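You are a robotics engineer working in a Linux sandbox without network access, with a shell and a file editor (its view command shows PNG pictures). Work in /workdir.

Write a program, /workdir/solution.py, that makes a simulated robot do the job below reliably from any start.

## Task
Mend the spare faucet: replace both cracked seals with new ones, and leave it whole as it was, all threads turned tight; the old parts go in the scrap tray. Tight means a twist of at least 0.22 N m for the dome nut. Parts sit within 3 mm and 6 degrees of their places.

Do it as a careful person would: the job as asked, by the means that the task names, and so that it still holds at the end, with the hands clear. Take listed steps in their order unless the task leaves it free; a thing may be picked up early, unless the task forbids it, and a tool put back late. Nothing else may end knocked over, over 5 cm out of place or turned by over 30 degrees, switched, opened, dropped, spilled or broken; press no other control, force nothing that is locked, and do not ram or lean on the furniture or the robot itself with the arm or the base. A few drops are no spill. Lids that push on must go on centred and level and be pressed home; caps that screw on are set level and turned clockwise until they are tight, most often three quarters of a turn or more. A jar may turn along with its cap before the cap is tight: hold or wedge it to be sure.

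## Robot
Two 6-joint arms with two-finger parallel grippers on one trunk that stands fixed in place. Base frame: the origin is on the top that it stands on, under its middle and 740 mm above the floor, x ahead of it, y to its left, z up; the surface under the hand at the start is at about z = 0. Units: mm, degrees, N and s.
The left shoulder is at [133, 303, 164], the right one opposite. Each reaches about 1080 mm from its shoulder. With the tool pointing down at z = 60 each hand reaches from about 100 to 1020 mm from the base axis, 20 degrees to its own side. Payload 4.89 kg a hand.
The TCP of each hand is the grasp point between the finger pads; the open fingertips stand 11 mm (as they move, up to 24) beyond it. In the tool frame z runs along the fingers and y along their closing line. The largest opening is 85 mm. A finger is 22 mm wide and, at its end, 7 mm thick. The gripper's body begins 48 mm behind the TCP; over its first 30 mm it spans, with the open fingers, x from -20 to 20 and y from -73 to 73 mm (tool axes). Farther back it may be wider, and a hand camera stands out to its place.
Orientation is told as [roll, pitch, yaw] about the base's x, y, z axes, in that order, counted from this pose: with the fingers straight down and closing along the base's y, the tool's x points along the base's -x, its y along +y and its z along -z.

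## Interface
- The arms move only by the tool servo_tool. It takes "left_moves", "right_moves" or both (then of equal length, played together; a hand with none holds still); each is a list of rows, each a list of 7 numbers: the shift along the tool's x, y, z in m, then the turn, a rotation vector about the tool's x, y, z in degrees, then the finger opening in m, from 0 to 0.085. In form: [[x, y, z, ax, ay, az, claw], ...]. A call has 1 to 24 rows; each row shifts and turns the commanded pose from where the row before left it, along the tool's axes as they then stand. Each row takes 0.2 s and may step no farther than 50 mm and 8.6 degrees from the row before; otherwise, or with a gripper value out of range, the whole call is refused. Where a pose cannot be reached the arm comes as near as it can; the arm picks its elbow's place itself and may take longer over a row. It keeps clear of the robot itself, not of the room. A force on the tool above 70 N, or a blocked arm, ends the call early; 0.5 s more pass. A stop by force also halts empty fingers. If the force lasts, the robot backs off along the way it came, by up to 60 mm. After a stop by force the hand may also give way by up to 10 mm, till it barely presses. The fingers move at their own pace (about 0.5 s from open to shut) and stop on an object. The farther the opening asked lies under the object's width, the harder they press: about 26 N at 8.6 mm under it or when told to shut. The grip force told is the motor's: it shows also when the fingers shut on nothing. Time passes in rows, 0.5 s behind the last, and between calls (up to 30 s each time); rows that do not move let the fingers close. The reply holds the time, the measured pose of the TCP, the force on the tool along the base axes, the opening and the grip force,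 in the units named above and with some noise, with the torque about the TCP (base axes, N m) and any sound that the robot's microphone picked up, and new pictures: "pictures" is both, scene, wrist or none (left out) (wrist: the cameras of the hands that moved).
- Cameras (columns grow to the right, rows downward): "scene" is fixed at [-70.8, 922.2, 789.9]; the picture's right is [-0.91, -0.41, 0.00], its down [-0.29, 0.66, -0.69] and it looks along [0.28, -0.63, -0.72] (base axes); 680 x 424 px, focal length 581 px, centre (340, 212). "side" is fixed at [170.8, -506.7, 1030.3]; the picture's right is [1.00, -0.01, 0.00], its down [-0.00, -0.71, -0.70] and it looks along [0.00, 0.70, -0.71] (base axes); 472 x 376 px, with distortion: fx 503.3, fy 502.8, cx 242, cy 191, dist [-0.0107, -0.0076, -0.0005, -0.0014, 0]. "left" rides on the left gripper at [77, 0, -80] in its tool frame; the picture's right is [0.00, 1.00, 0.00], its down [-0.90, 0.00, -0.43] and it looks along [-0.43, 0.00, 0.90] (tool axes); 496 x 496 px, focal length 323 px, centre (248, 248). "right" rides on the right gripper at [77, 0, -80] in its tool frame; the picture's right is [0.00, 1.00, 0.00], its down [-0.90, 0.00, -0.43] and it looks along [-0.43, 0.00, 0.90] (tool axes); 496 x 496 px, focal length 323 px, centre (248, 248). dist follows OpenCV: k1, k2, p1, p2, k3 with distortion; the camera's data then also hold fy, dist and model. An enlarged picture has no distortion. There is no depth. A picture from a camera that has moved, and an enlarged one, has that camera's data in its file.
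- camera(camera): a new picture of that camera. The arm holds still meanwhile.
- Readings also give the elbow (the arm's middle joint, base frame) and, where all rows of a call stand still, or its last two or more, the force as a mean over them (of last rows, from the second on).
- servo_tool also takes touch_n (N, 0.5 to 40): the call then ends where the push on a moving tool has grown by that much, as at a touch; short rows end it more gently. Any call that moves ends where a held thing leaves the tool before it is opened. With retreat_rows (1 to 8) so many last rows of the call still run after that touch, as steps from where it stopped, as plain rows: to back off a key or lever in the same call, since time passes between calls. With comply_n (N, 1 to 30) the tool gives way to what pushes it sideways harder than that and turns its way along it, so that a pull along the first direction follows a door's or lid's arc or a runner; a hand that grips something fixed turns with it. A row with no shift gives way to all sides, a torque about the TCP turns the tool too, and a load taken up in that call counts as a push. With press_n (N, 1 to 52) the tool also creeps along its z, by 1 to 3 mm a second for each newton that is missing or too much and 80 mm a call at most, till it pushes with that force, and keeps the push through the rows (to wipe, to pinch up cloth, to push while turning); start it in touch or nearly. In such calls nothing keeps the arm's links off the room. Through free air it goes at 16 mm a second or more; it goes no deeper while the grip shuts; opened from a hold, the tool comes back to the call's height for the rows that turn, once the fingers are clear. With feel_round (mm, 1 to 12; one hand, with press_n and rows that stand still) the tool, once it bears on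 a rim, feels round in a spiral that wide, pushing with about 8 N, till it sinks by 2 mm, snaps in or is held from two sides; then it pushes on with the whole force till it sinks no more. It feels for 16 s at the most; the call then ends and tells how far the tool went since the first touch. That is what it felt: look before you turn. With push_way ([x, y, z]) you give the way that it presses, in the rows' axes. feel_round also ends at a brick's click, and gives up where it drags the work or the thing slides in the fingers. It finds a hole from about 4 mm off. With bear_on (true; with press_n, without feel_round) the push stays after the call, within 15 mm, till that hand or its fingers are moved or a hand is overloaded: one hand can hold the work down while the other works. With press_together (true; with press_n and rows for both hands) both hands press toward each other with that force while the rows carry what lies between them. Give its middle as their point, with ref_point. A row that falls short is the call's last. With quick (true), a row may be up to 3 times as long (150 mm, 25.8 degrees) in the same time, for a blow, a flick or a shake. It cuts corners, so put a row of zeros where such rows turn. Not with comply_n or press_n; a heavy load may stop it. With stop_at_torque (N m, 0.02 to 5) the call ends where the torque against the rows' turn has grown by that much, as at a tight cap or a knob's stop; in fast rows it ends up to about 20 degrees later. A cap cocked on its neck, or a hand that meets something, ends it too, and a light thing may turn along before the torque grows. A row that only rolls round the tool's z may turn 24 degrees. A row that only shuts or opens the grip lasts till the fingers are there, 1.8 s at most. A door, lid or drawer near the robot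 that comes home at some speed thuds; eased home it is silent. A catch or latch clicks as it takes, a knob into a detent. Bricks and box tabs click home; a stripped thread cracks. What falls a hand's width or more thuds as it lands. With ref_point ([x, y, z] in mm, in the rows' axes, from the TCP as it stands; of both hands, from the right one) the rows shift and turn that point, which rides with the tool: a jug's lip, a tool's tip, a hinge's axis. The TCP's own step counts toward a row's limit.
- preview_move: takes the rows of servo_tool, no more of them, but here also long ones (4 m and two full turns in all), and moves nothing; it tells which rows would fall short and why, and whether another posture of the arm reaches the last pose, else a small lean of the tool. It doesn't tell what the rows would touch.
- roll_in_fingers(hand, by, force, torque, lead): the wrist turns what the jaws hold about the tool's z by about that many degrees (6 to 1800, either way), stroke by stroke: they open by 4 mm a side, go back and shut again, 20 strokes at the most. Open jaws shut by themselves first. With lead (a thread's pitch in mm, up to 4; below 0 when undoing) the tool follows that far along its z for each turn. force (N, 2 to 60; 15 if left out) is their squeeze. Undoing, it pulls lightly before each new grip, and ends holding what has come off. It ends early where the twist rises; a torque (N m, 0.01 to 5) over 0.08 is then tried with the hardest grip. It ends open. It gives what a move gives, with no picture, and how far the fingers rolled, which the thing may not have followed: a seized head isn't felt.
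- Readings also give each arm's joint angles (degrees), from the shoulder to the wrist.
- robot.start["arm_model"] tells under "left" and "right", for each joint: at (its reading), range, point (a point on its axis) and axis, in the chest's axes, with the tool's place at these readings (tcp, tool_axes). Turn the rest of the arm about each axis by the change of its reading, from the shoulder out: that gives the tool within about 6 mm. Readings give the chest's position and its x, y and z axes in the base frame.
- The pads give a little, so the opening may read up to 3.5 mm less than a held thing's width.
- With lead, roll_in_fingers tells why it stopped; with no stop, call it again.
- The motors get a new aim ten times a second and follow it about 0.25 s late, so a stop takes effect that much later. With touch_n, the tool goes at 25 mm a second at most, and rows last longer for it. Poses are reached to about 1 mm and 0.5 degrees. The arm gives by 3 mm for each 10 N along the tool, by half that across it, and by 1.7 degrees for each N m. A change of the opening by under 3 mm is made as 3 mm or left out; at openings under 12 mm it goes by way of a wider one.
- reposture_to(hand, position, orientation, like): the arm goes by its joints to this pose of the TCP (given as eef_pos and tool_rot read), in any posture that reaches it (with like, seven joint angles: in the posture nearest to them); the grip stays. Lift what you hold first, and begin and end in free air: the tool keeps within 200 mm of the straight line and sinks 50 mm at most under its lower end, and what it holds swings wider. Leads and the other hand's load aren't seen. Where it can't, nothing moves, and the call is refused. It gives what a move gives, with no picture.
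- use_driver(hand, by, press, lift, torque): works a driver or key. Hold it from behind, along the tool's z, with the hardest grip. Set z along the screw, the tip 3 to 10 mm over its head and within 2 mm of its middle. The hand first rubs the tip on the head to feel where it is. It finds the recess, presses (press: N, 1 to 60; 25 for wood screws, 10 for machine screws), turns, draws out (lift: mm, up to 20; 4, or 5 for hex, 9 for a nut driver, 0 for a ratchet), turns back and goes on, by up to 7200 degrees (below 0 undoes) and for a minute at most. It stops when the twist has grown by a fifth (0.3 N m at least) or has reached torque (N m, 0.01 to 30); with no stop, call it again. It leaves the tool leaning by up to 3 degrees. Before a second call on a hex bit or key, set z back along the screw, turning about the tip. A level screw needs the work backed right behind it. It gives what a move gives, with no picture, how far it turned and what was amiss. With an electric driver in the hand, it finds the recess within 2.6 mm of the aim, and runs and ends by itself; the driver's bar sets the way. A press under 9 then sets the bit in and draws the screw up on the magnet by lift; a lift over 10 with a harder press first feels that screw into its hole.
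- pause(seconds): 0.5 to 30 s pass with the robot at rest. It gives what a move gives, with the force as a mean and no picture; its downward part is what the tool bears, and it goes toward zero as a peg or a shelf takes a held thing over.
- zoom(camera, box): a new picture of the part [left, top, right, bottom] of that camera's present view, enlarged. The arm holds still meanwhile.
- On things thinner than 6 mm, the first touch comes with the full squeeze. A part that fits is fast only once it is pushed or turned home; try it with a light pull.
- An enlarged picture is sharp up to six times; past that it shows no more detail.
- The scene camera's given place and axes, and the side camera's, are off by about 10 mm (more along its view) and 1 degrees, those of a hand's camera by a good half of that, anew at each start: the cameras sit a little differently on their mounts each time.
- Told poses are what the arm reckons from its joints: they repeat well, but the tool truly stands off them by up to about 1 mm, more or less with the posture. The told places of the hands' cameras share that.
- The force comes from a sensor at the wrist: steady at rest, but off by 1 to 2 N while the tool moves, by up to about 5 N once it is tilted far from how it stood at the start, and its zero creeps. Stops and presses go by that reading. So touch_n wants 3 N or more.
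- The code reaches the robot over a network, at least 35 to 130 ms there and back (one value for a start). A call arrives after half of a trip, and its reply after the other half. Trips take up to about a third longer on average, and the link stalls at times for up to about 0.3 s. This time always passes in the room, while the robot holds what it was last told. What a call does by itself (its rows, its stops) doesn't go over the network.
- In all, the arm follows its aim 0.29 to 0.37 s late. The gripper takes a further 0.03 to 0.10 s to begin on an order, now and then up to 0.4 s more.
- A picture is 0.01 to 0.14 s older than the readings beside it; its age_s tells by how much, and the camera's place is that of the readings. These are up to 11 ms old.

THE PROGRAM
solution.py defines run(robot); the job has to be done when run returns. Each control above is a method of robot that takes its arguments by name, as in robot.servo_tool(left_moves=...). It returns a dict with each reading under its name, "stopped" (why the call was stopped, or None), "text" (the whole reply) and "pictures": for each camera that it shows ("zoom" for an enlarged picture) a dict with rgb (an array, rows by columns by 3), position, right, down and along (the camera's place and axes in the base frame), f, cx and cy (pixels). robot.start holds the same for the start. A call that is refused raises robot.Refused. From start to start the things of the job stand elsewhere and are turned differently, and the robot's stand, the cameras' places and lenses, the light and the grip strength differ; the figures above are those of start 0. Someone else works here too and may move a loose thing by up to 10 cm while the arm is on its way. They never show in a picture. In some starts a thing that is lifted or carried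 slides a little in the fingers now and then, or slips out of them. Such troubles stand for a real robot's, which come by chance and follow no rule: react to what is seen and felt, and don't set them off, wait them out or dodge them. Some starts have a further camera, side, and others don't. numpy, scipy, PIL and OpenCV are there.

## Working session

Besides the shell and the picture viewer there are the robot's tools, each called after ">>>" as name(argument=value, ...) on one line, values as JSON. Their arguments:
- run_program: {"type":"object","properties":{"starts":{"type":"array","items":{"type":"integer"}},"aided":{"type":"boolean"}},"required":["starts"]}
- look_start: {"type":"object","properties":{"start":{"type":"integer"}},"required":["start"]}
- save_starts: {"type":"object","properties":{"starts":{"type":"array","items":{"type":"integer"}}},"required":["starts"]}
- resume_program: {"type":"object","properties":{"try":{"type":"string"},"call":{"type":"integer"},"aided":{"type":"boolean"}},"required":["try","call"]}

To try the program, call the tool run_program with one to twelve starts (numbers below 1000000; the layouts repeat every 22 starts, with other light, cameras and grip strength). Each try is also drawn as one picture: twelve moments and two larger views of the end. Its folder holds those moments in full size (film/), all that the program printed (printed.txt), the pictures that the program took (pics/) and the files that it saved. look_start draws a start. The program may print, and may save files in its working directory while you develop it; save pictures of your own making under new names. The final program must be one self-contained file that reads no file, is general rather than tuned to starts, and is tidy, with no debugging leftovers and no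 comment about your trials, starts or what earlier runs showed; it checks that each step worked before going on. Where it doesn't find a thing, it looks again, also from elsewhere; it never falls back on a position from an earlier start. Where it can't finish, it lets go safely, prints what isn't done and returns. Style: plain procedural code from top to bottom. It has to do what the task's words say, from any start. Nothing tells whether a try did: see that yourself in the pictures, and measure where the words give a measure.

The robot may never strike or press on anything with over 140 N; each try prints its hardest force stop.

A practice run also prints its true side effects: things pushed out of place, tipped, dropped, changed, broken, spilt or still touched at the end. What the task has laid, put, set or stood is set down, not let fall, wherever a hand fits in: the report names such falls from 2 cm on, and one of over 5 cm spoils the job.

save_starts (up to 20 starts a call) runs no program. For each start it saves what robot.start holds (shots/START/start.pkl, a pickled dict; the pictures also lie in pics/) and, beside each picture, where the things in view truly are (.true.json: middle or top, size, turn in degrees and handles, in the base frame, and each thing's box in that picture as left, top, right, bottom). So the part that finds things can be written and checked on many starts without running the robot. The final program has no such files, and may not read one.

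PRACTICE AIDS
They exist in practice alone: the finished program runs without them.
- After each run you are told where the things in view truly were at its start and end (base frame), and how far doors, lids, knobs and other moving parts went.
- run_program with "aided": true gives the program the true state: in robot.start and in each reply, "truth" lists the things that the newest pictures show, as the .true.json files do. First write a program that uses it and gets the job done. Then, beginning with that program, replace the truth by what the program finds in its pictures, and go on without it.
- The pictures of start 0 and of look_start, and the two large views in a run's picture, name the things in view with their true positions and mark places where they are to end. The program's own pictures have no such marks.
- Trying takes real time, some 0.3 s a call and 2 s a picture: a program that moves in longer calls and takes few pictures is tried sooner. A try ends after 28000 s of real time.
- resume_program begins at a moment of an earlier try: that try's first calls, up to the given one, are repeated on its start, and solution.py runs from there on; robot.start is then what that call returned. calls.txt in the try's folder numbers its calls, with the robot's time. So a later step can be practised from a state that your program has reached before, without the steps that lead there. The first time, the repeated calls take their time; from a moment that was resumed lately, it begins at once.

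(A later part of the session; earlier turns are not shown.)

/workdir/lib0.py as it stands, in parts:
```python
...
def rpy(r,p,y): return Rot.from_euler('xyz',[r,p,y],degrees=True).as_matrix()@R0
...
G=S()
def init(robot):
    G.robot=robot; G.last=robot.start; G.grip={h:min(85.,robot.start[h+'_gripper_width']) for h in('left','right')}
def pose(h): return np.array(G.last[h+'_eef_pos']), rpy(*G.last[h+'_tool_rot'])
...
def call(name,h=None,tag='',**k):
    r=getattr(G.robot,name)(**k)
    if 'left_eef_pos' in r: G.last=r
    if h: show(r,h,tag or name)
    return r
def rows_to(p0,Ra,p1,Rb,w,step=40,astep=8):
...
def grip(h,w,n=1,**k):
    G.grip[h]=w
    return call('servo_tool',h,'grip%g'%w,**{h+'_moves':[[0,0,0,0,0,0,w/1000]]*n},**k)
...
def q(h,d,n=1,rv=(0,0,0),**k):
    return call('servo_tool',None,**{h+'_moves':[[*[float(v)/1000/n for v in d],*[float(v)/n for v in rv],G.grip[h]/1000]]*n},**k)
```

```bash
cd /workdir; cat > exp.py <<'EOF'
def go(h,p,w,step=10,**k):
    G.grip[h]=w
    return call('servo_tool',None,left_moves=rows_to(*pose(h),np.array(p,float),rpy(0,0,0),w,step),**k)
def obj(near=None):
    r=G.robot.camera(camera='left')
    ts=[t for t in r.get('truth',[]) if t['name']=='cracked seal']
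    return min(ts,key=lambda t:np.linalg.norm(np.array(t['centre'])-pose('left')[0])) if ts else None
def st(tag):
    t=obj(); h='left'; p=pose(h)[0]
    print(tag,'p',p,'w',G.last[h+'_gripper_width'],G.last[h+'_gripper_force'],'F',G.last[h+'_ft_force'],t and (t['centre'],t['tilt'],round(t['centre'][2]-p[2],1)),(G.last['stopped'] or '')[:25])
    return t
def run(robot):
    init(robot)
    h='left'
    go(h,[255,620,160],50,30); go(h,[369,619,160],50,30)
    c=[369,619]
    for w1,w2,ex,ey in ((0,32,0,0),(22,32,0,0),(0,33,1.5,0),(22,33,0,1.5),(22,30,-1.5,-1.5)):
        print('==',w1,w2,ex,ey)
        go(h,[c[0],c[1],60],50,30); go(h,[c[0],c[1],24.5],50,20); G.grip[h]=w1; q(h,[0,0,0])
        go(h,[c[0],c[1],160],w1,30); go(h,[255+ex,620+ey,150],w1,30); go(h,[255+ex,620+ey,143],w1,30)
        if w1==0 and ex==0: robot.zoom(camera='left',box=[148,200,348,400])
        q(h,[0,0,10],5,touch_n=3); st('touch')
        G.grip[h]=w2; q(h,[0,0,12],3,touch_n=10); st('open ')
        for k in range(3):
            go(h,[255+ex,620+ey,70],w2,5,touch_n=8); t=st('down ')
            if not G.last['stopped']: break
        G.grip[h]=50; q(h,[0,0,0]); t=st('rel  ')
        if np.hypot(t['centre'][0]-255,t['centre'][1]-620)>5: return
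        z=max(66.8,t['centre'][2]+12)
        go(h,[255,620,z],50); G.grip[h]=0; q(h,[0,0,0]); go(h,[255,620,170],0,25); t=st('out  ')
        d=170-t['centre'][2]
        go(h,[370,620,170],0,30); go(h,[370,620,d+10],0,30); go(h,[370,620,max(24,d+5.5)],0,5); go(h,pose(h)[0],50); c=obj()['centre']
EOF
cat lib0.py exp.py > solution.py
```

```text
(no output)
```

>>> resume_program(try="020_start7", call=178, aided=true)

```text
start 7: the program ran to its end; ended at 276 s after 75 calls; force stops 0; side effects: none; picture: runs/024_start7/film.png
truly, at the start (base frame, mm): seal middle [336.0, 232.0, 5.0], turned -139.0 degrees; swivel spout middle [226.0, 555.0, 89.0], turned -114.0 degrees; seal middle [325.0, 151.0, 5.0], turned 162.0 degrees; dome nut middle [255.0, 620.0, 115.0], turned -90.0 degrees; cracked seal middle [255.0, 620.0, 97.0], turned -90.0 degrees; fix scrap top [255.0, 396.0, 4.0], turned 82.0 degrees; vent cap middle [315.0, -75.0, 8.0], turned -90.0 degrees; seedling pot middle [313.0, -155.0, 24.0], turned -90.0 degrees; seedling pot middle [240.0, -115.0, 24.0], turned -90.0 degrees; spares block middle [250.0, 145.0, 10.0], turned -90.0 degrees; seedling pot middle [240.0, -195.0, 24.0], turned -90.0 degrees; leaflet middle [524.0, 312.0, 133.0], turned -103.0 degrees; seedling pot middle [313.0, -235.0, 24.0], turned -90.0 degrees
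truly, at the end (base frame, mm): seal middle [336.0, 232.0, 5.0], turned -139.0 degrees; seal middle [325.0, 151.0, 5.0], turned 162.0 degrees; dome nut middle [380.0, 721.0, 14.0], turned 59.0 degrees; cracked seal middle [255.0, 629.0, 109.0], turned -55.0 degrees; cracked seal middle [264.0, 388.0, 9.0], turned -91.0 degrees; fix scrap top [255.0, 396.0, 4.0], turned 82.0 degrees; scrap tray middle [255.0, 396.0, 11.0], turned 82.0 degrees; vent cap middle [315.0, -75.0, 8.0], turned -90.0 degrees; seedling pot middle [313.0, -155.0, 24.0], turned -90.0 degrees; leaflet middle [524.0, 312.0, 133.0], turned -103.0 degrees; seedling pot middle [240.0, -115.0, 24.0], turned -90.0 degrees; spares block middle [250.0, 145.0, 10.0], turned -90.0 degrees; seedling pot middle [240.0, -195.0, 24.0], turned -90.0 degrees; seedling pot middle [313.0, -235.0, 24.0], turned -90.0 degrees
== 0 32 0 0
touch p [254.8 619.7 140.9] w 17.6 29.3 F [0.6, 0.2, 0.8] ([254.0, 620.0, 120.0], 0, np.float64(-20.9)) stopped in row 4 (left ha
open  p [254.9 619.7 129. ] w 32.3 0.1 F [-0.5, -0.5, 0.1] ([256.0, 620.0, 96.0], 18, np.float64(-33.0)) 
down  p [254.4 619.4 123.1] w 31.2 18.7 F [-0.6, -3.0, 9.9] ([256.0, 620.0, 94.0], 17, np.float64(-29.1)) stopped in row 4 (left ha
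down  p [254.6 619.5 120.1] w 31.9 0.9 F [-0.2, 0.0, -1.0] ([256.0, 620.0, 94.0], 16, np.float64(-26.1)) stopped in row 3 (left ha
down  p [254.6 619.5 119.1] w 31.9 0.3 F [-0.2, -0.8, -0.7] ([256.0, 620.0, 94.0], 14, np.float64(-25.1)) stopped in row 3 (left ha
rel   p [255.4 620.1 119.3] w 49.9 0.0 F [-0.6, -0.1, -0.3] ([255.0, 620.0, 94.0], 14, np.float64(-25.3)) 
out   p [255.6 619.5 170. ] w 17.6 32.9 F [-0.2, 0.4, -1.1] ([257.0, 619.0, 152.0], 9, np.float64(-18.0)) 
== 22 32 0 0
touch p [254.8 620.6 138.5] w 24.4 4.5 F [-0.1, 0.2, 0.4] ([256.0, 620.0, 119.0], 3, np.float64(-19.5)) stopped in row 4 (left ha
open  p [254.8 620.2 127.3] w 31.7 0.2 F [0.4, -0.2, -0.1] ([255.0, 619.0, 96.0], 17, np.float64(-31.3)) 
down  p [254.8 621.  117.5] w 31.9 0.6 F [0.4, 1.4, 0.3] ([255.0, 619.0, 94.0], 17, np.float64(-23.5)) stopped in row 4 (left ha
down  p [254.9 621.  117.4] w 31.9 0.8 F [0.3, 1.1, 0.3] ([255.0, 619.0, 94.0], 17, np.float64(-23.4)) stopped in row 3 (left ha
down  p [254.9 621.  117.3] w 31.9 0.9 F [1.0, 1.8, 0.4] ([255.0, 619.0, 94.0], 17, np.float64(-23.3)) stopped in row 3 (left ha
rel   p [254.9 620.5 117.2] w 49.9 0.1 F [0.3, -0.1, 0.1] ([255.0, 619.0, 94.0], 16, np.float64(-23.2)) 
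out   p [255.  619.9 169.9] w 17.6 33.1 F [1.0, 0.4, -0.2] ([255.0, 620.0, 148.0], 5, np.float64(-21.9)) 
== 0 33 1.5 0
touch p [256.4 620.8 140.6] w 17.2 30.7 F [0.9, 0.4, 0.4] ([256.0, 621.0, 120.0], 0, np.float64(-20.6)) stopped in row 4 (left ha
open  p [256.3 620.8 128.9] w 33.2 0.1 F [0.1, 0.4, 0.5] ([256.0, 624.0, 110.0], 39, np.float64(-18.9)) 
down  p [256.8 622.4 123.7] w 34.1 1.2 F [-1.0, 2.8, 1.5] ([256.0, 628.0, 111.0], 55, np.float64(-12.7)) stopped in row 4 (left ha
down  p [256.6 622.5 122.5] w 34.1 2.0 F [-1.1, 3.6, 0.4] ([256.0, 628.0, 109.0], 52, np.float64(-13.5)) stopped in row 3 (left ha
down  p [256.4 623.  120.7] w 34.1 2.1 F [0.3, 4.7, 0.4] ([255.0, 629.0, 109.0], 57, np.float64(-11.7)) stopped in row 3 (left ha
rel   p [256.5 623.4 120.9] w 50.4 0.0 F [0.4, 0.1, 0.1] ([255.0, 629.0, 109.0], 57, np.float64(-11.9))
```

```bash
cd /workdir; cat > exp.py <<'EOF'
def go(h,p,w,step=10,**k):
    G.grip[h]=w
    return call('servo_tool',None,left_moves=rows_to(*pose(h),np.array(p,float),rpy(0,0,0),w,step),**k)
def obj(near=None):
    r=G.robot.camera(camera='left')
    ts=[t for t in r.get('truth',[]) if t['name']=='cracked seal']
    return min(ts,key=lambda t:np.linalg.norm(np.array(t['centre'])-pose('left')[0])) if ts else None
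def st(tag):
    t=obj(); h='left'; p=pose(h)[0]
    print(tag,p,'w',G.last[h+'_gripper_width'],G.last[h+'_gripper_force'],'F',G.last[h+'_ft_force'],t and (t['centre'],t['tilt'],float(round(t['centre'][2]-p[2],1))),(G.last['stopped'] or '')[:16])
    return t
def run(robot):
    init(robot)
    h='left'
    go(h,[255,620,160],50,30); go(h,[369,619,160],50,30)
    c=[369,619]
    for w1,ex,ey in ((23,0,0),(23,0,1.5),(23,1.5,0),(23,-1.5,-1.5)):
        print('==',w1,ex,ey)
        go(h,[c[0],c[1],60],50,30); go(h,[c[0],c[1],24.5],50,20); G.grip[h]=w1; q(h,[0,0,0])
        go(h,[c[0],c[1],160],w1,30); go(h,[255+ex,620+ey,150],w1,30); go(h,[255+ex,620+ey,143],w1,30)
        if ex==0 and ey==0: robot.zoom(camera='left',box=[148,200,348,400])
        q(h,[0,0,13],5,touch_n=20); st('push ')
        for w in (26.5,30,33.5):
            if G.last['left_gripper_width']>34.5: break
            G.grip[h]=w; q(h,[0,0,3],2,touch_n=15); st('open ')
        for k in range(3):
            go(h,[255+ex,620+ey,68],G.grip[h],5,touch_n=12); t=st('down ')
            if not G.last['stopped'] or pose(h)[0][2]<85: break
        G.grip[h]=50; q(h,[0,0,0]); t=st('rel  ')
        if np.hypot(t['centre'][0]-255,t['centre'][1]-620)>5: return
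        z=max(66.8,t['centre'][2]+12)
        go(h,[255,620,z],50); G.grip[h]=0; q(h,[0,0,0]); go(h,[255,620,170],0,25); t=st('out  ')
        d=170-t['centre'][2]
        go(h,[370,620,170],0,30); go(h,[370,620,d+10],0,30); go(h,[370,620,max(24,d+5.5)],0,5); go(h,pose(h)[0],50); c=obj()['centre']
EOF
cat lib0.py exp.py > solution.py
```

```text
(no output)
```

>>> resume_program(try="020_start7", call=178, aided=true)

```text
start 7: the program ran to its end; ended at 315 s after 109 calls; force stops 0; side effects: none; picture: runs/025_start7/film.png
truly, at the start (base frame, mm): seal middle [336.0, 232.0, 5.0], turned -139.0 degrees; swivel spout middle [226.0, 555.0, 89.0], turned -114.0 degrees; seal middle [325.0, 151.0, 5.0], turned 162.0 degrees; dome nut middle [255.0, 620.0, 115.0], turned -90.0 degrees; cracked seal middle [255.0, 620.0, 97.0], turned -90.0 degrees; fix scrap top [255.0, 396.0, 4.0], turned 82.0 degrees; vent cap middle [315.0, -75.0, 8.0], turned -90.0 degrees; seedling pot middle [313.0, -155.0, 24.0], turned -90.0 degrees; seedling pot middle [240.0, -115.0, 24.0], turned -90.0 degrees; spares block middle [250.0, 145.0, 10.0], turned -90.0 degrees; seedling pot middle [240.0, -195.0, 24.0], turned -90.0 degrees; leaflet middle [524.0, 312.0, 133.0], turned -103.0 degrees; seedling pot middle [313.0, -235.0, 24.0], turned -90.0 degrees
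truly, at the end (base frame, mm): seal middle [336.0, 232.0, 5.0], turned -139.0 degrees; swivel spout middle [497.0, 801.0, 28.0], turned -1.0 degrees; seal middle [325.0, 151.0, 5.0], turned 162.0 degrees; dome nut middle [380.0, 721.0, 14.0], turned 59.0 degrees; cracked seal middle [374.0, 620.0, 5.0], turned -73.0 degrees; cracked seal middle [264.0, 388.0, 9.0], turned -91.0 degrees; fix scrap top [255.0, 396.0, 4.0], turned 82.0 degrees; scrap tray middle [255.0, 396.0, 11.0], turned 82.0 degrees; leaflet middle [524.0, 312.0, 133.0], turned -103.0 degrees; vent cap middle [315.0, -75.0, 8.0], turned -90.0 degrees; seedling pot middle [313.0, -155.0, 24.0], turned -90.0 degrees; seedling pot middle [240.0, -115.0, 24.0], turned -90.0 degrees; spares block middle [250.0, 145.0, 10.0], turned -90.0 degrees; seedling pot middle [240.0, -195.0, 24.0], turned -90.0 degrees; seedling pot middle [313.0, -235.0, 24.0], turned -90.0 degrees
.8 23.5 F [1.0, 0.4, -0.3] ([254.0, 620.0, 99.0], 7, -17.0) stopped in row 5
down  [256.  620.2  79.6] w 34.8 23.1 F [1.0, -1.4, -1.5] ([255.0, 620.0, 62.0], 7, -17.6) stopped in row 1
rel   [254.8 620.1  79.7] w 49.9 0.0 F [-0.4, -0.3, -0.3] ([255.0, 620.0, 62.0], 7, -17.7) 
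out   [255.1 619.9 169.3] w 16.7 32.9 F [-0.5, -0.3, -0.9] ([256.0, 620.0, 152.0], 7, -17.3) stopped in row 4
== 23 0 1.5
push  [255.3 620.8 131.6] w 25.5 7.5 F [0.1, -5.3, 7.8] ([254.0, 620.0, 119.0], 1, -12.6) 
open  [254.9 620.7 128.9] w 26.4 7.6 F [1.1, -6.3, 5.7] ([254.0, 620.0, 118.0], 2, -10.9) 
open  [255.  621.7 124.7] w 35.6 17.6 F [-0.6, 0.2, 0.7] ([254.0, 622.0, 112.0], 8, -12.7) 
down  [255.1 622.1 110.8] w 35.6 17.3 F [0.7, -1.4, 0.9] ([254.0, 622.0, 99.0], 10, -11.8) stopped in row 5
down  [255.1 621.7 109.6] w 35.6 17.8 F [0.4, -0.9, 0.0] ([254.0, 622.0, 100.0], 11, -9.6) stopped in row 3
down  [254.9 621.8 108.3] w 35.6 17.8 F [0.3, -0.6, 0.2] ([254.0, 622.0, 99.0], 11, -9.3) stopped in row 3
rel   [254.9 621.8 108.2] w 49.5 0.1 F [0.5, -0.5, -0.2] ([254.0, 622.0, 99.0], 11, -9.2) 
out   [254.7 619.9 169.5] w 16.7 32.2 F [-0.2, 0.1, -0.3] ([255.0, 620.0, 147.0], 6, -22.5) 
== 23 1.5 0
push  [256.8 619.9 130.8] w 32.8 27.2 F [0.3, 0.0, -0.2] ([256.0, 620.0, 111.0], 1, -19.8) 
open  [256.7 620.1 127.9] w 34.8 23.9 F [0.1, 0.0, 0.2] ([256.0, 620.0, 109.0], 1, -18.9) 
down  [256.6 619.8 118.4] w 34.8 23.3 F [-0.2, 0.3, -0.3] ([256.0, 620.0, 100.0], 8, -18.4) stopped in row 5
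down  [255.5 620.  106.3] w 34.8 23.9 F [-1.8, 0.2, -1.8] ([255.0, 620.0, 88.0], 7, -18.3) stopped in row 5
down  [255.6 619.8 101.2] w 34.8 23.5 F [-0.3, -0.1, -2.7] ([255.0, 620.0, 83.0], 8, -18.2) stopped in row 4
rel   [257.1 619.8 102.4] w 49.9 0.2 F [0.2, 0.0, -0.5] ([255.0, 620.0, 83.0], 7, -19.4) 
out   [254.5 620.4 169.9] w 17.2 30.0 F [0.2, 0.2, -0.7] ([255.0, 620.0, 151.0], 7, -18.9) 
== 23 -1.5 -1.5
push  [253.4 619.2 129.7] w 35.2 33.3 F [0.2, -0.1, 0.1] ([253.0, 619.0, 113.0], 10, -16.7) 
down  [254.2 618.9 112.8] w 35.6 32.5 F [1.5, 0.5, -1.2] ([254.0, 619.0, 97.0], 17, -15.8) stopped in row 6
down  [254.6 619.5 110.2] w 35.6 32.5 F [4.1, 3.6, -2.2] ([254.0, 619.0, 95.0], 18, -15.2) stopped in row 3
down  [254.6 619.5 109.8] w 35.6 32.9 F [4.4, 3.9, -0.9] ([254.0, 619.0, 95.0], 17, -14.8) stopped in row 3
rel   [254.7 619.5 109.9] w 50.4 0.0 F [0.4, 0.0, 0.1] ([254.0, 619.0, 95.0], 17, -14.9) 
out   [255.  619.1 169.5] w 17.6 29.1 F [0.4, -0.2, -0.8] ([257.0, 619.0, 151.0], 17, -18.5)
```

```bash
cd /workdir; cat > exp.py <<'EOF'
def go(h,p,w,step=10,**k):
    G.grip[h]=w
    return call('servo_tool',None,left_moves=rows_to(*pose(h),np.array(p,float),rpy(0,0,0),w,step),**k)
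def obj():
    r=G.robot.camera(camera='left')
    ts=[t for t in r.get('truth',[]) if t['name']=='seal']
    return min(ts,key=lambda t:np.linalg.norm(np.array(t['centre'])-pose('left')[0])) if ts else None
def wf(): return '%.1f/%.1f%s'%(G.last['left_gripper_width'],G.last['left_gripper_force'],'!' if G.last['stopped'] else '')
def run(robot):
    init(robot)
    h='left'
    call('servo_tool',None,right_moves=[[0,-.05,0,0,0,0,.085]]*5)
    go(h,[350,500,330],50,45); go(h,[336,250,200],50,45)
    c=[336,232]
    for ws in 2*[(37.2,34),(37.6,34.5),(36.2,33),(37.2,34,31),(36.2,33,30),(36.2,33,30,27),(27,),(26,),(25,),(23,26.2),(23,26.2,29.4),(23,26.2,29.4,32.6)]:
        go(h,[c[0],c[1],24.5],46,20);  L=[]
        for w in ws:
            G.grip[h]=w; q(h,[0,0,0],2); L.append(wf())
        q(h,[0,0,-12],2); L.append('up '+wf())
        for k in range(3): q(h,[0,0,0],6); L.append(wf())
        t=obj(); c=t['centre']
        print('ring',ws,' '.join(L),'dz %.1f'%(c[2]-pose(h)[0][2]))
        q(h,[0,0,11],2,touch_n=6); G.grip[h]=46; q(h,[0,0,0])
EOF
cat lib0.py exp.py > solution.py
```

```text
(no output)
```

>>> run_program(starts=[29,51], aided=true)

```text
start 29: the program ran to its end; ended at 349 s after 251 calls; force stops 0; side effects: none; picture: runs/026_start29/film.png
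truly, at the start (base frame, mm): seal middle [336.0, 232.0, 5.0], turned -139.0 degrees; swivel spout middle [226.0, 555.0, 89.0], turned -114.0 degrees; seal middle [325.0, 151.0, 5.0], turned 162.0 degrees; dome nut middle [255.0, 620.0, 115.0], turned -90.0 degrees; cracked seal middle [255.0, 620.0, 97.0], turned -90.0 degrees; fix scrap top [255.0, 396.0, 4.0], turned 82.0 degrees; vent cap middle [315.0, -75.0, 8.0], turned -90.0 degrees; seedling pot middle [313.0, -155.0, 24.0], turned -90.0 degrees; seedling pot middle [240.0, -115.0, 24.0], turned -90.0 degrees; spares block middle [250.0, 145.0, 10.0], turned -90.0 degrees; leaflet middle [524.0, 312.0, 133.0], turned -103.0 degrees; seedling pot middle [240.0, -195.0, 24.0], turned -90.0 degrees; seedling pot middle [313.0, -235.0, 24.0], turned -90.0 degrees; pot deck middle [435.0, -225.0, 13.0], turned -90.0 degrees
truly, at the end (base frame, mm): seal middle [335.0, 221.0, 5.0], turned -135.0 degrees; swivel spout middle [226.0, 555.0, 89.0], turned -114.0 degrees; seal middle [325.0, 151.0, 5.0], turned 162.0 degrees; dome nut middle [255.0, 620.0, 115.0], turned -90.0 degrees; fix scrap top [255.0, 396.0, 4.0], turned 82.0 degrees; spares block middle [250.0, 145.0, 10.0], turned -90.0 degrees; scrap tray middle [255.0, 396.0, 11.0], turned 82.0 degrees; leaflet middle [524.0, 312.0, 133.0], turned -103.0 degrees; vent cap middle [315.0, -75.0, 8.0], turned -90.0 degrees; seedling pot middle [313.0, -235.0, 24.0], turned -90.0 degrees; seedling pot middle [313.0, -155.0, 24.0], turned -90.0 degrees; seedling pot middle [240.0, -115.0, 24.0], turned -90.0 degrees; pot deck middle [435.0, -225.0, 13.0], turned -90.0 degrees; seedling pot middle [240.0, -195.0, 24.0], turned -90.0 degrees; seedling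 pot middle [240.0, -275.0, 24.0], turned -90.0 degrees; leaflet middle [630.0, -400.0, 133.0], turned -90.0 degrees
ring (37.2, 34) 37.1/0.1 34.8/0.9 up 34.8/1.4 34.5/0.0 34.5/0.0 34.5/0.1 dz -32.2
ring (37.6, 34.5) 37.1/0.0 34.8/0.7 up 34.8/1.1 34.5/0.1 34.5/0.1 34.5/0.1 dz -31.5
ring (36.2, 33) 36.5/0.0 33.9/1.2 up 33.9/1.7 33.6/0.0 33.6/0.0 33.6/0.1 dz -31.1
ring (37.2, 34, 31) 37.7/0.2 34.8/1.1 31.6/1.4 up 31.6/1.9 30.7/0.0 30.7/0.0 30.7/0.0 dz -31.5
ring (36.2, 33, 30) 36.8/0.0 33.1/1.5 30.4/1.8 up 30.4/1.5 29.3/0.0 29.3/0.1 29.3/0.0 dz -31.6
ring (36.2, 33, 30, 27) 36.5/0.1 33.6/1.1 29.9/1.1 27.5/2.7 up 28.1/2.4 26.4/0.1 26.4/0.3 26.4/0.1 dz -31.1
ring (27,) 28.1/2.1 up 27.3/0.0 27.3/0.1 27.3/0.1 27.3/0.1 dz -31.4
ring (26,) 27.3/2.4 up 27.3/2.1 26.1/0.1 26.1/0.0 26.1/0.1 dz -31.4
ring (25,) 26.1/2.8 up 26.1/2.2 26.1/2.5 26.1/2.5 26.1/2.4 dz -20.4
ring (23, 26.2) 24.1/3.1 24.4/3.1 up 24.4/3.3 24.4/3.5 24.4/2.9 24.4/3.3 dz -20.3
ring (23, 26.2, 29.4) 24.4/3.2 25.5/2.7 29.9/1.2 up 29.9/1.3 29.3/0.0 29.3/0.1 29.3/0.0 dz -31.2
ring (23, 26.2, 29.4, 32.6) 22.3/5.1 26.7/1.6 31.3/1.6 33.6/1.1 up 33.1/2.1 32.8/0.1 32.8/0.1 32.8/0.1 dz -31.7
ring (37.2, 34) 37.7/0.1 34.5/1.7 up 34.5/1.5 34.5/1.8 34.5/2.4 34.5/1.9 dz -21.0
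ring (37.6, 34.5) 37.1/0.1 34.8/1.4 up 34.8/1.4 34.8/1.3 34.8/1.2 34.8/0.9 dz -19.6
ring (36.2, 33) 36.8/0.0 33.1/1.3 up 33.1/1.8 32.8/0.0 32.8/0.0 32.8/0.0 dz -31.3
ring (37.2, 34, 31) 37.7/0.0 33.9/0.0 31.3/2.4 up 30.7/1.2 29.9/0.2 29.9/0.0 29.9/0.0 dz -31.2
ring (36.2, 33, 30) 36.0/0.1 33.6/1.5 29.3/0.5 up 29.6/2.4 28.7/0.0 28.7/0.1 28.7/0.0 dz -31.5
ring (36.2, 33, 30, 27) 36.8/0.0 33.1/1.4 30.4/1.2 27.5/2.4 up 27.5/1.8 26.7/0.0 26.7/0.1 26.7/0.0 dz -31.5
ring (27,) 27.3/1.8 up 27.3/1.3 26.7/0.1 26.7/0.0 26.7/0.0 dz -31.4
ring (26,) 26.4/2.4 up 26.4/2.2 26.4/1.9 25.5/0.0 25.5/0.0 dz -31.2
ring (25,) 25.5/2.4 up 25.5/2.5 25.5/2.6 25.5/2.4 25.5/2.5 dz -18.9
ring (23, 26.2) 23.5/3.8 26.7/1.7 up 26.4/0.2 26.4/0.1 26.4/0.1 26.4/0.0 dz -31.7
ring (23, 26.2, 29.4) 22.3/4.3 27.5/2.3 30.7/2.1 up 28.7/0.0 28.7/0.1 28.7/0.1 28.7/0.1 dz -31.6
ring (23, 26.2, 29.4, 32.6) 23.5/3.7 25.2/2.5 29.9/1.7 33.1/1.7 up 32.8/1.2 32.5/0.0 32.5/0.1 32.5/0.0 dz -31.5

start 51: the program crashed; ended at 4 s after 4 calls; force stops 0; side effects: none; picture: runs/026_start51/film.png
truly, at the start (base frame, mm): seal middle [336.0, 232.0, 5.0], turned -139.0 degrees; swivel spout middle [226.0, 555.0, 89.0], turned -114.0 degrees; seal middle [325.0, 151.0, 5.0], turned 162.0 degrees; dome nut middle [255.0, 620.0, 115.0], turned -90.0 degrees; cracked seal middle [255.0, 620.0, 97.0], turned -90.0 degrees; fix scrap top [255.0, 396.0, 4.0], turned 82.0 degrees; leaflet middle [524.0, 312.0, 133.0], turned -103.0 degrees; vent cap middle [315.0, -75.0, 8.0], turned -90.0 degrees; seedling pot middle [313.0, -155.0, 24.0], turned -90.0 degrees; pot deck middle [435.0, -225.0, 13.0], turned -90.0 degrees; spares block middle [250.0, 145.0, 10.0], turned -90.0 degrees
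truly, at the end (base frame, mm): seal middle [336.0, 232.0, 5.0], turned -139.0 degrees; swivel spout middle [226.0, 555.0, 89.0], turned -114.0 degrees; seal middle [325.0, 151.0, 5.0], turned 162.0 degrees; dome nut middle [255.0, 620.0, 115.0], turned -90.0 degrees; cracked seal middle [255.0, 620.0, 97.0], turned -90.0 degrees; fix scrap top [255.0, 396.0, 4.0], turned 82.0 degrees; leaflet middle [630.0, -400.0, 133.0], turned -90.0 degrees; pot deck middle [435.0, -225.0, 13.0], turned -90.0 degrees; seedling pot middle [313.0, -155.0, 24.0], turned -90.0 degrees; scrap tray middle [255.0, 396.0, 11.0], turned 82.0 degrees; vent cap middle [315.0, -75.0, 8.0], turned -90.0 degrees; seedling pot middle [240.0, -195.0, 24.0], turned -90.0 degrees; seedling pot middle [240.0, -115.0, 24.0], turned -90.0 degrees
Traceback (most recent call last):
  File "solution.py", line 98, in run
    go(h,[c[0],c[1],24.5],46,20);  L=[]
    ~~^^^^^^^^^^^^^^^^^^^^^^^^^^
  File "solution.py", line 85, in go
    return call('servo_tool',None,left_moves=rows_to(*pose(h),np.array(p,float),rpy(0,0,0),w,step),**k)
  File "solution.py", line 18, in call
    r=getattr(G.robot,name)(**k)
Refused: the rows must be a list of 1 to 24 entries
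```

```bash
cd /workdir; cat runs/026_start51/calls.txt; cat > exp.py <<'EOF'
def go(h,p,w,step=10,**k):
    G.grip[h]=w
    return call('servo_tool',None,left_moves=rows_to(*pose(h),np.array(p,float),rpy(0,0,0),w,step),**k)
def obj(near=None):
    r=G.robot.camera(camera='left')
    ts=[t for t in r.get('truth',[]) if t['name']=='seal']
    return min(ts,key=lambda t:np.linalg.norm(np.array(t['centre'])-pose('left')[0])) if ts else None
def st(tag):
    t=obj(); h='left'; p=pose(h)[0]
    print(tag,p,G.last[h+'_gripper_width'],G.last[h+'_ft_force'],t and (t['centre'],t['tilt'],float(round(t['centre'][2]-p[2],1))),(G.last['stopped'] or '')[:7])
    return t
def probe(h):
    c=pose(h)[0]; out=[]
    for ax in (1,0):
        e=np.eye(3)[ax]; ends=[]
        for s in (1,-1):
            go(h,c+s*6*e,G.grip[h],1,touch_n=3); ends.append(pose(h)[0][ax]); out.append((ends[-1],G.last[h+'_ft_force'][ax]))
        c[ax]=np.mean(ends); go(h,c,G.grip[h],2)
    print('probe',np.array(out).ravel(),c)
    return c
def run(robot):
    init(robot)
    h='left'
    go(h,[255,620,180],50,30); go(h,[336,450,200],50,40); go(h,[336,232,160],50,40); go(h,[336,232,24.5],50,20); G.grip[h]=22; q(h,[0,0,0])
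    go(h,[336,232,160],22,30);go(h,[336,450,200],22,40)
    for n,(ex,ey) in enumerate(((0,0),(.7,.7),(-.7,.7),(0,-.7))):
        print('==',ex,ey)
        go(h,[255+ex,620+ey,170],22,30); go(h,[255+ex,620+ey,143],22,30)
        q(h,[0,0,10],5,touch_n=3)
        call('servo_tool',None,left_moves=[[0,0,.002,0,0,0,w/1000] for w in (25.2,28.4,31.6,31.6,31.6,31.6)],touch_n=15); G.grip[h]=31.6
        t=st('on   ')
        c=probe(h); t=st('prob ')
        if n==3:
            G.grip[h]=50; q(h,[0,0,0]); q(h,[0,0,-60],3); st('fell'); return
        for k in range(2):
            go(h,[c[0],c[1],67],G.grip[h],4,touch_n=6); t=st('down ')
            if not G.last['stopped'] or pose(h)[0][2]<85: break
        G.grip[h]=50; q(h,[0,0,0]); t=obj()
        if np.hypot(t['centre'][0]-255,t['centre'][1]-620)>5: return
        z=max(66.8,t['centre'][2]+12)
        go(h,[255,620,z],50); G.grip[h]=0; q(h,[0,0,0]); go(h,[255,620,170],0,25); t=obj()
        d=170-t['centre'][2]
        go(h,[370,560,170],0,30); go(h,[370,560,d+10],0,30); go(h,[370,560,max(24,d+5.5)],0,5); go(h,pose(h)[0],50); c=obj()['centre']
        go(h,[c[0],c[1],24.5],50,20); G.grip[h]=22; q(h,[0,0,0]); go(h,[c[0],c[1],170],22,30)
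EOF
cat lib0.py exp.py > solution.py
```

```text
1 1.7 s servo_tool
2 3.1 s servo_tool
3 3.9 s servo_tool
```

>>> resume_program(try="020_start7", call=178, aided=true)

```text
start 7: the program ran to its end; ended at 354 s after 108 calls; force stops 0; side effects: none; picture: runs/027_start7/film.png
truly, at the start (base frame, mm): seal middle [336.0, 232.0, 5.0], turned -139.0 degrees; swivel spout middle [226.0, 555.0, 89.0], turned -114.0 degrees; seal middle [325.0, 151.0, 5.0], turned 162.0 degrees; dome nut middle [255.0, 620.0, 115.0], turned -90.0 degrees; cracked seal middle [255.0, 620.0, 97.0], turned -90.0 degrees; fix scrap top [255.0, 396.0, 4.0], turned 82.0 degrees; vent cap middle [315.0, -75.0, 8.0], turned -90.0 degrees; seedling pot middle [313.0, -155.0, 24.0], turned -90.0 degrees; seedling pot middle [240.0, -115.0, 24.0], turned -90.0 degrees; spares block middle [250.0, 145.0, 10.0], turned -90.0 degrees; seedling pot middle [240.0, -195.0, 24.0], turned -90.0 degrees; leaflet middle [524.0, 312.0, 133.0], turned -103.0 degrees; seedling pot middle [313.0, -235.0, 24.0], turned -90.0 degrees
truly, at the end (base frame, mm): seal middle [255.0, 619.0, 49.0], turned -115.0 degrees; swivel spout middle [497.0, 801.0, 28.0], turned -1.0 degrees; seal middle [325.0, 151.0, 5.0], turned 162.0 degrees; dome nut middle [380.0, 721.0, 14.0], turned 59.0 degrees; cracked seal middle [369.0, 619.0, 5.0], turned -82.0 degrees; cracked seal middle [264.0, 388.0, 9.0], turned -91.0 degrees; fix scrap top [255.0, 396.0, 4.0], turned 82.0 degrees; scrap tray middle [255.0, 396.0, 11.0], turned 82.0 degrees; vent cap middle [315.0, -75.0, 8.0], turned -90.0 degrees; seedling pot middle [313.0, -155.0, 24.0], turned -90.0 degrees; seedling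 pot middle [240.0, -115.0, 24.0], turned -90.0 degrees; leaflet middle [524.0, 312.0, 133.0], turned -103.0 degrees; spares block middle [250.0, 145.0, 10.0], turned -90.0 degrees; seedling pot middle [240.0, -195.0, 24.0], turned -90.0 degrees; seedling pot middle [313.0, -235.0, 24.0], turned -90.0 degrees
== 0 0
on    [255.1 620.2 126.4] 31.7 [0.5, -0.1, -0.3] ([254.0, 620.0, 96.0], 19, -30.4) 
probe [623.4  -0.3 616.5   1.5 261.3   0.  250.1   0.4] [255.7  619.95 126.4 ]
prob  [255.7 619.9 126.8] 31.7 [-0.5, -0.2, -0.7] ([254.0, 620.0, 95.0], 16, -31.8) 
down  [255.4 619.6 123. ] 31.7 [0.3, 0.2, -0.4] ([255.0, 620.0, 93.0], 12, -30.0) stopped
down  [256.  620.2 119.8] 31.7 [0.2, 0.1, -0.2] ([256.0, 620.0, 49.0], 0, -70.8) stopped
== 0.7 0.7
on    [256.2 621.  129.6] 31.9 [0.7, -0.6, 0.0] ([255.0, 620.0, 49.0], 0, -80.6) 
probe [626.2  -1.6 616.2  -0.4 262.7   0.  249.8   0.3] [256.25 621.2  129.6 ]
prob  [256.1 621.3 129.7] 31.9 [-0.1, -0.1, -0.6] ([255.0, 620.0, 49.0], 0, -80.7) 
down  [256.4 622.   76.8] 31.9 [0.5, 0.3, 0.7] ([255.0, 620.0, 49.0], 0, -27.8) stopped
== -0.7 0.7
on    [254.1 620.7 128.1] 31.7 [0.2, 0.2, -0.1] ([255.0, 620.0, 49.0], 0, -79.1) 
probe [625.6  -1.1 614.8  -0.2 259.2   0.  248.7   1. ] [253.95 620.2  128.1 ]
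prob  [254.1 620.1 128.7] 31.7 [0.1, -0.4, -0.1] ([255.0, 620.0, 49.0], 0, -79.7) 
down  [254.3 620.6  76.8] 31.7 [-0.1, 0.2, 1.5] ([255.0, 620.0, 49.0], 0, -27.8) stopped
== 0 -0.7
on    [255.8 619.2 127.7] 31.7 [0.3, 0.5, -0.2] ([255.0, 619.0, 49.0], 0, -78.7) 
probe [625.2  -0.4 613.9   0.6 261.4  -0.7 249.7   0.6] [255.55 619.55 127.7 ]
prob  [255.7 620.2 128. ] 31.7 [-0.1, -0.5, -0.3] ([255.0, 619.0, 49.0], 0, -79.0) 
fell [255.6 619.5 187.7] 49.5 [0.7, 0.7, -0.9] ([255.0, 619.0, 49.0], 0, -138.7)
```

View /workdir/runs/026_start51/film.png

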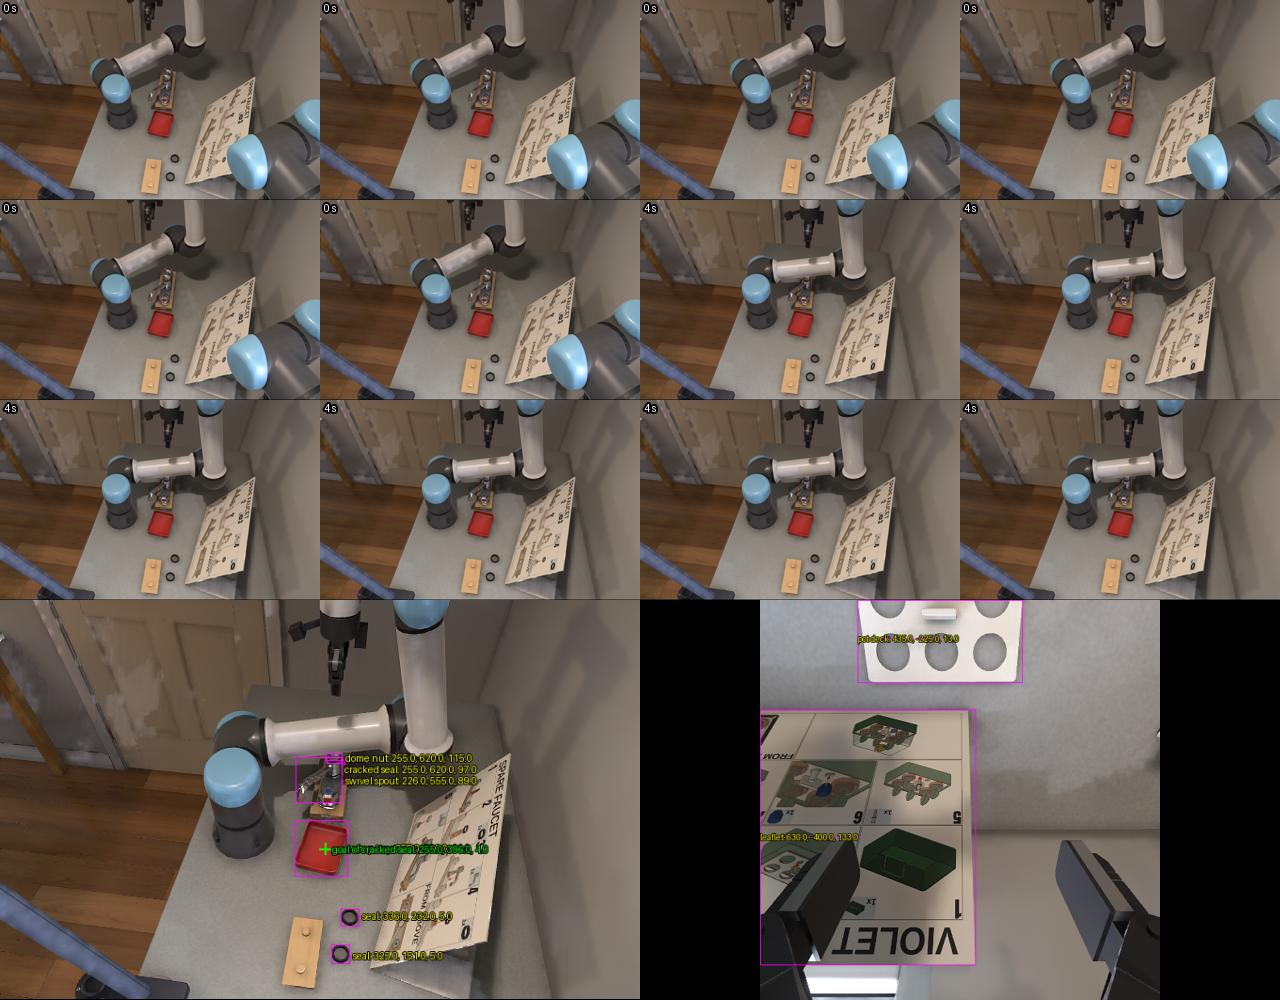

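>>> save_starts(starts=[51,29,44,45,46,47,48,49,50,52,53,54,55,56,57,58,59,60,61,62])

```text
shots/51: start.pkl, pics/000_scene.true.json, pics/000_right.true.json, pics/000_left.true.json, pics/000_side.true.json
shots/29: start.pkl, pics/000_scene.true.json, pics/000_right.true.json, pics/000_left.true.json, pics/000_side.true.json
shots/44: start.pkl, pics/000_scene.true.json, pics/000_right.true.json, pics/000_left.true.json, pics/000_side.true.json
shots/45: start.pkl, pics/000_scene.true.json, pics/000_right.true.json, pics/000_left.true.json, pics/000_side.true.json
shots/46: start.pkl, pics/000_scene.true.json, pics/000_right.true.json, pics/000_left.true.json, pics/000_side.true.json
shots/47: start.pkl, pics/000_scene.true.json, pics/000_right.true.json, pics/000_left.true.json, pics/000_side.true.json
shots/48: start.pkl, pics/000_scene.true.json, pics/000_right.true.json, pics/000_left.true.json, pics/000_side.true.json
shots/49: start.pkl, pics/000_scene.true.json, pics/000_right.true.json, pics/000_left.true.json, pics/000_side.true.json
shots/50: start.pkl, pics/000_scene.true.json, pics/000_right.true.json, pics/000_left.true.json, pics/000_side.true.json
shots/52: start.pkl, pics/000_scene.true.json, pics/000_right.true.json, pics/000_left.true.json, pics/000_side.true.json
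shots/53: start.pkl, pics/000_scene.true.json, pics/000_right.true.json, pics/000_left.true.json, pics/000_side.true.json
shots/54: start.pkl, pics/000_scene.true.json, pics/000_right.true.json, pics/000_left.true.json, pics/000_side.true.json
shots/55: start.pkl, pics/000_scene.true.json, pics/000_right.true.json, pics/000_left.true.json, pics/000_side.true.json
shots/56: start.pkl, pics/000_scene.true.json, pics/000_right.true.json, pics/000_left.true.json, pics/000_side.true.json
shots/57: start.pkl, pics/000_scene.true.json, pics/000_right.true.json, pics/000_left.true.json, pics/000_side.true.json
shots/58: start.pkl, pics/000_scene.true.json, pics/000_right.true.json, pics/000_left.true.json, pics/000_side.true.json
shots/59: start.pkl, pics/000_scene.true.json, pics/000_right.true.json, pics/000_left.true.json, pics/000_side.true.json
shots/60: start.pkl, pics/000_scene.true.json, pics/000_right.true.json, pics/000_left.true.json, pics/000_side.true.json
shots/61: start.pkl, pics/000_scene.true.json, pics/000_right.true.json, pics/000_left.true.json, pics/000_side.true.json
shots/62: start.pkl, pics/000_scene.true.json, pics/000_right.true.json, pics/000_left.true.json, pics/000_side.true.json
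```

>>> save_starts(starts=[1001,2002,3003,4004,5005,6006,70007,80008,90009,100010,211,312,413,514,615,716,817,918,1019,1120])

```text
shots/1001: start.pkl, pics/000_scene.true.json, pics/000_right.true.json, pics/000_left.true.json, pics/000_side.true.json
shots/2002: start.pkl, pics/000_scene.true.json, pics/000_right.true.json, pics/000_left.true.json, pics/000_side.true.json
shots/3003: start.pkl, pics/000_scene.true.json, pics/000_right.true.json, pics/000_left.true.json, pics/000_side.true.json
shots/4004: start.pkl, pics/000_scene.true.json, pics/000_right.true.json, pics/000_left.true.json, pics/000_side.true.json
shots/5005: start.pkl, pics/000_scene.true.json, pics/000_right.true.json, pics/000_left.true.json, pics/000_side.true.json
shots/6006: start.pkl, pics/000_scene.true.json, pics/000_right.true.json, pics/000_left.true.json, pics/000_side.true.json
shots/70007: start.pkl, pics/000_scene.true.json, pics/000_right.true.json, pics/000_left.true.json, pics/000_side.true.json
shots/80008: start.pkl, pics/000_scene.true.json, pics/000_right.true.json, pics/000_left.true.json, pics/000_side.true.json
shots/90009: start.pkl, pics/000_scene.true.json, pics/000_right.true.json, pics/000_left.true.json, pics/000_side.true.json
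shots/100010: start.pkl, pics/000_scene.true.json, pics/000_right.true.json, pics/000_left.true.json, pics/000_side.true.json
shots/211: start.pkl, pics/000_scene.true.json, pics/000_right.true.json, pics/000_left.true.json, pics/000_side.true.json
shots/312: start.pkl, pics/000_scene.true.json, pics/000_right.true.json, pics/000_left.true.json, pics/000_side.true.json
shots/413: start.pkl, pics/000_scene.true.json, pics/000_right.true.json, pics/000_left.true.json, pics/000_side.true.json
shots/514: start.pkl, pics/000_scene.true.json, pics/000_right.true.json, pics/000_left.true.json, pics/000_side.true.json
shots/615: start.pkl, pics/000_scene.true.json, pics/000_right.true.json, pics/000_left.true.json, pics/000_side.true.json
shots/716: start.pkl, pics/000_scene.true.json, pics/000_right.true.json, pics/000_left.true.json, pics/000_side.true.json
shots/817: start.pkl, pics/000_scene.true.json, pics/000_right.true.json, pics/000_left.true.json, pics/000_side.true.json
shots/918: start.pkl, pics/000_scene.true.json, pics/000_right.true.json, pics/000_left.true.json, pics/000_side.true.json
shots/1019: start.pkl, pics/000_scene.true.json, pics/000_right.true.json, pics/000_left.true.json, pics/000_side.true.json
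shots/1120: start.pkl, pics/000_scene.true.json, pics/000_right.true.json, pics/000_left.true.json, pics/000_side.true.json
```

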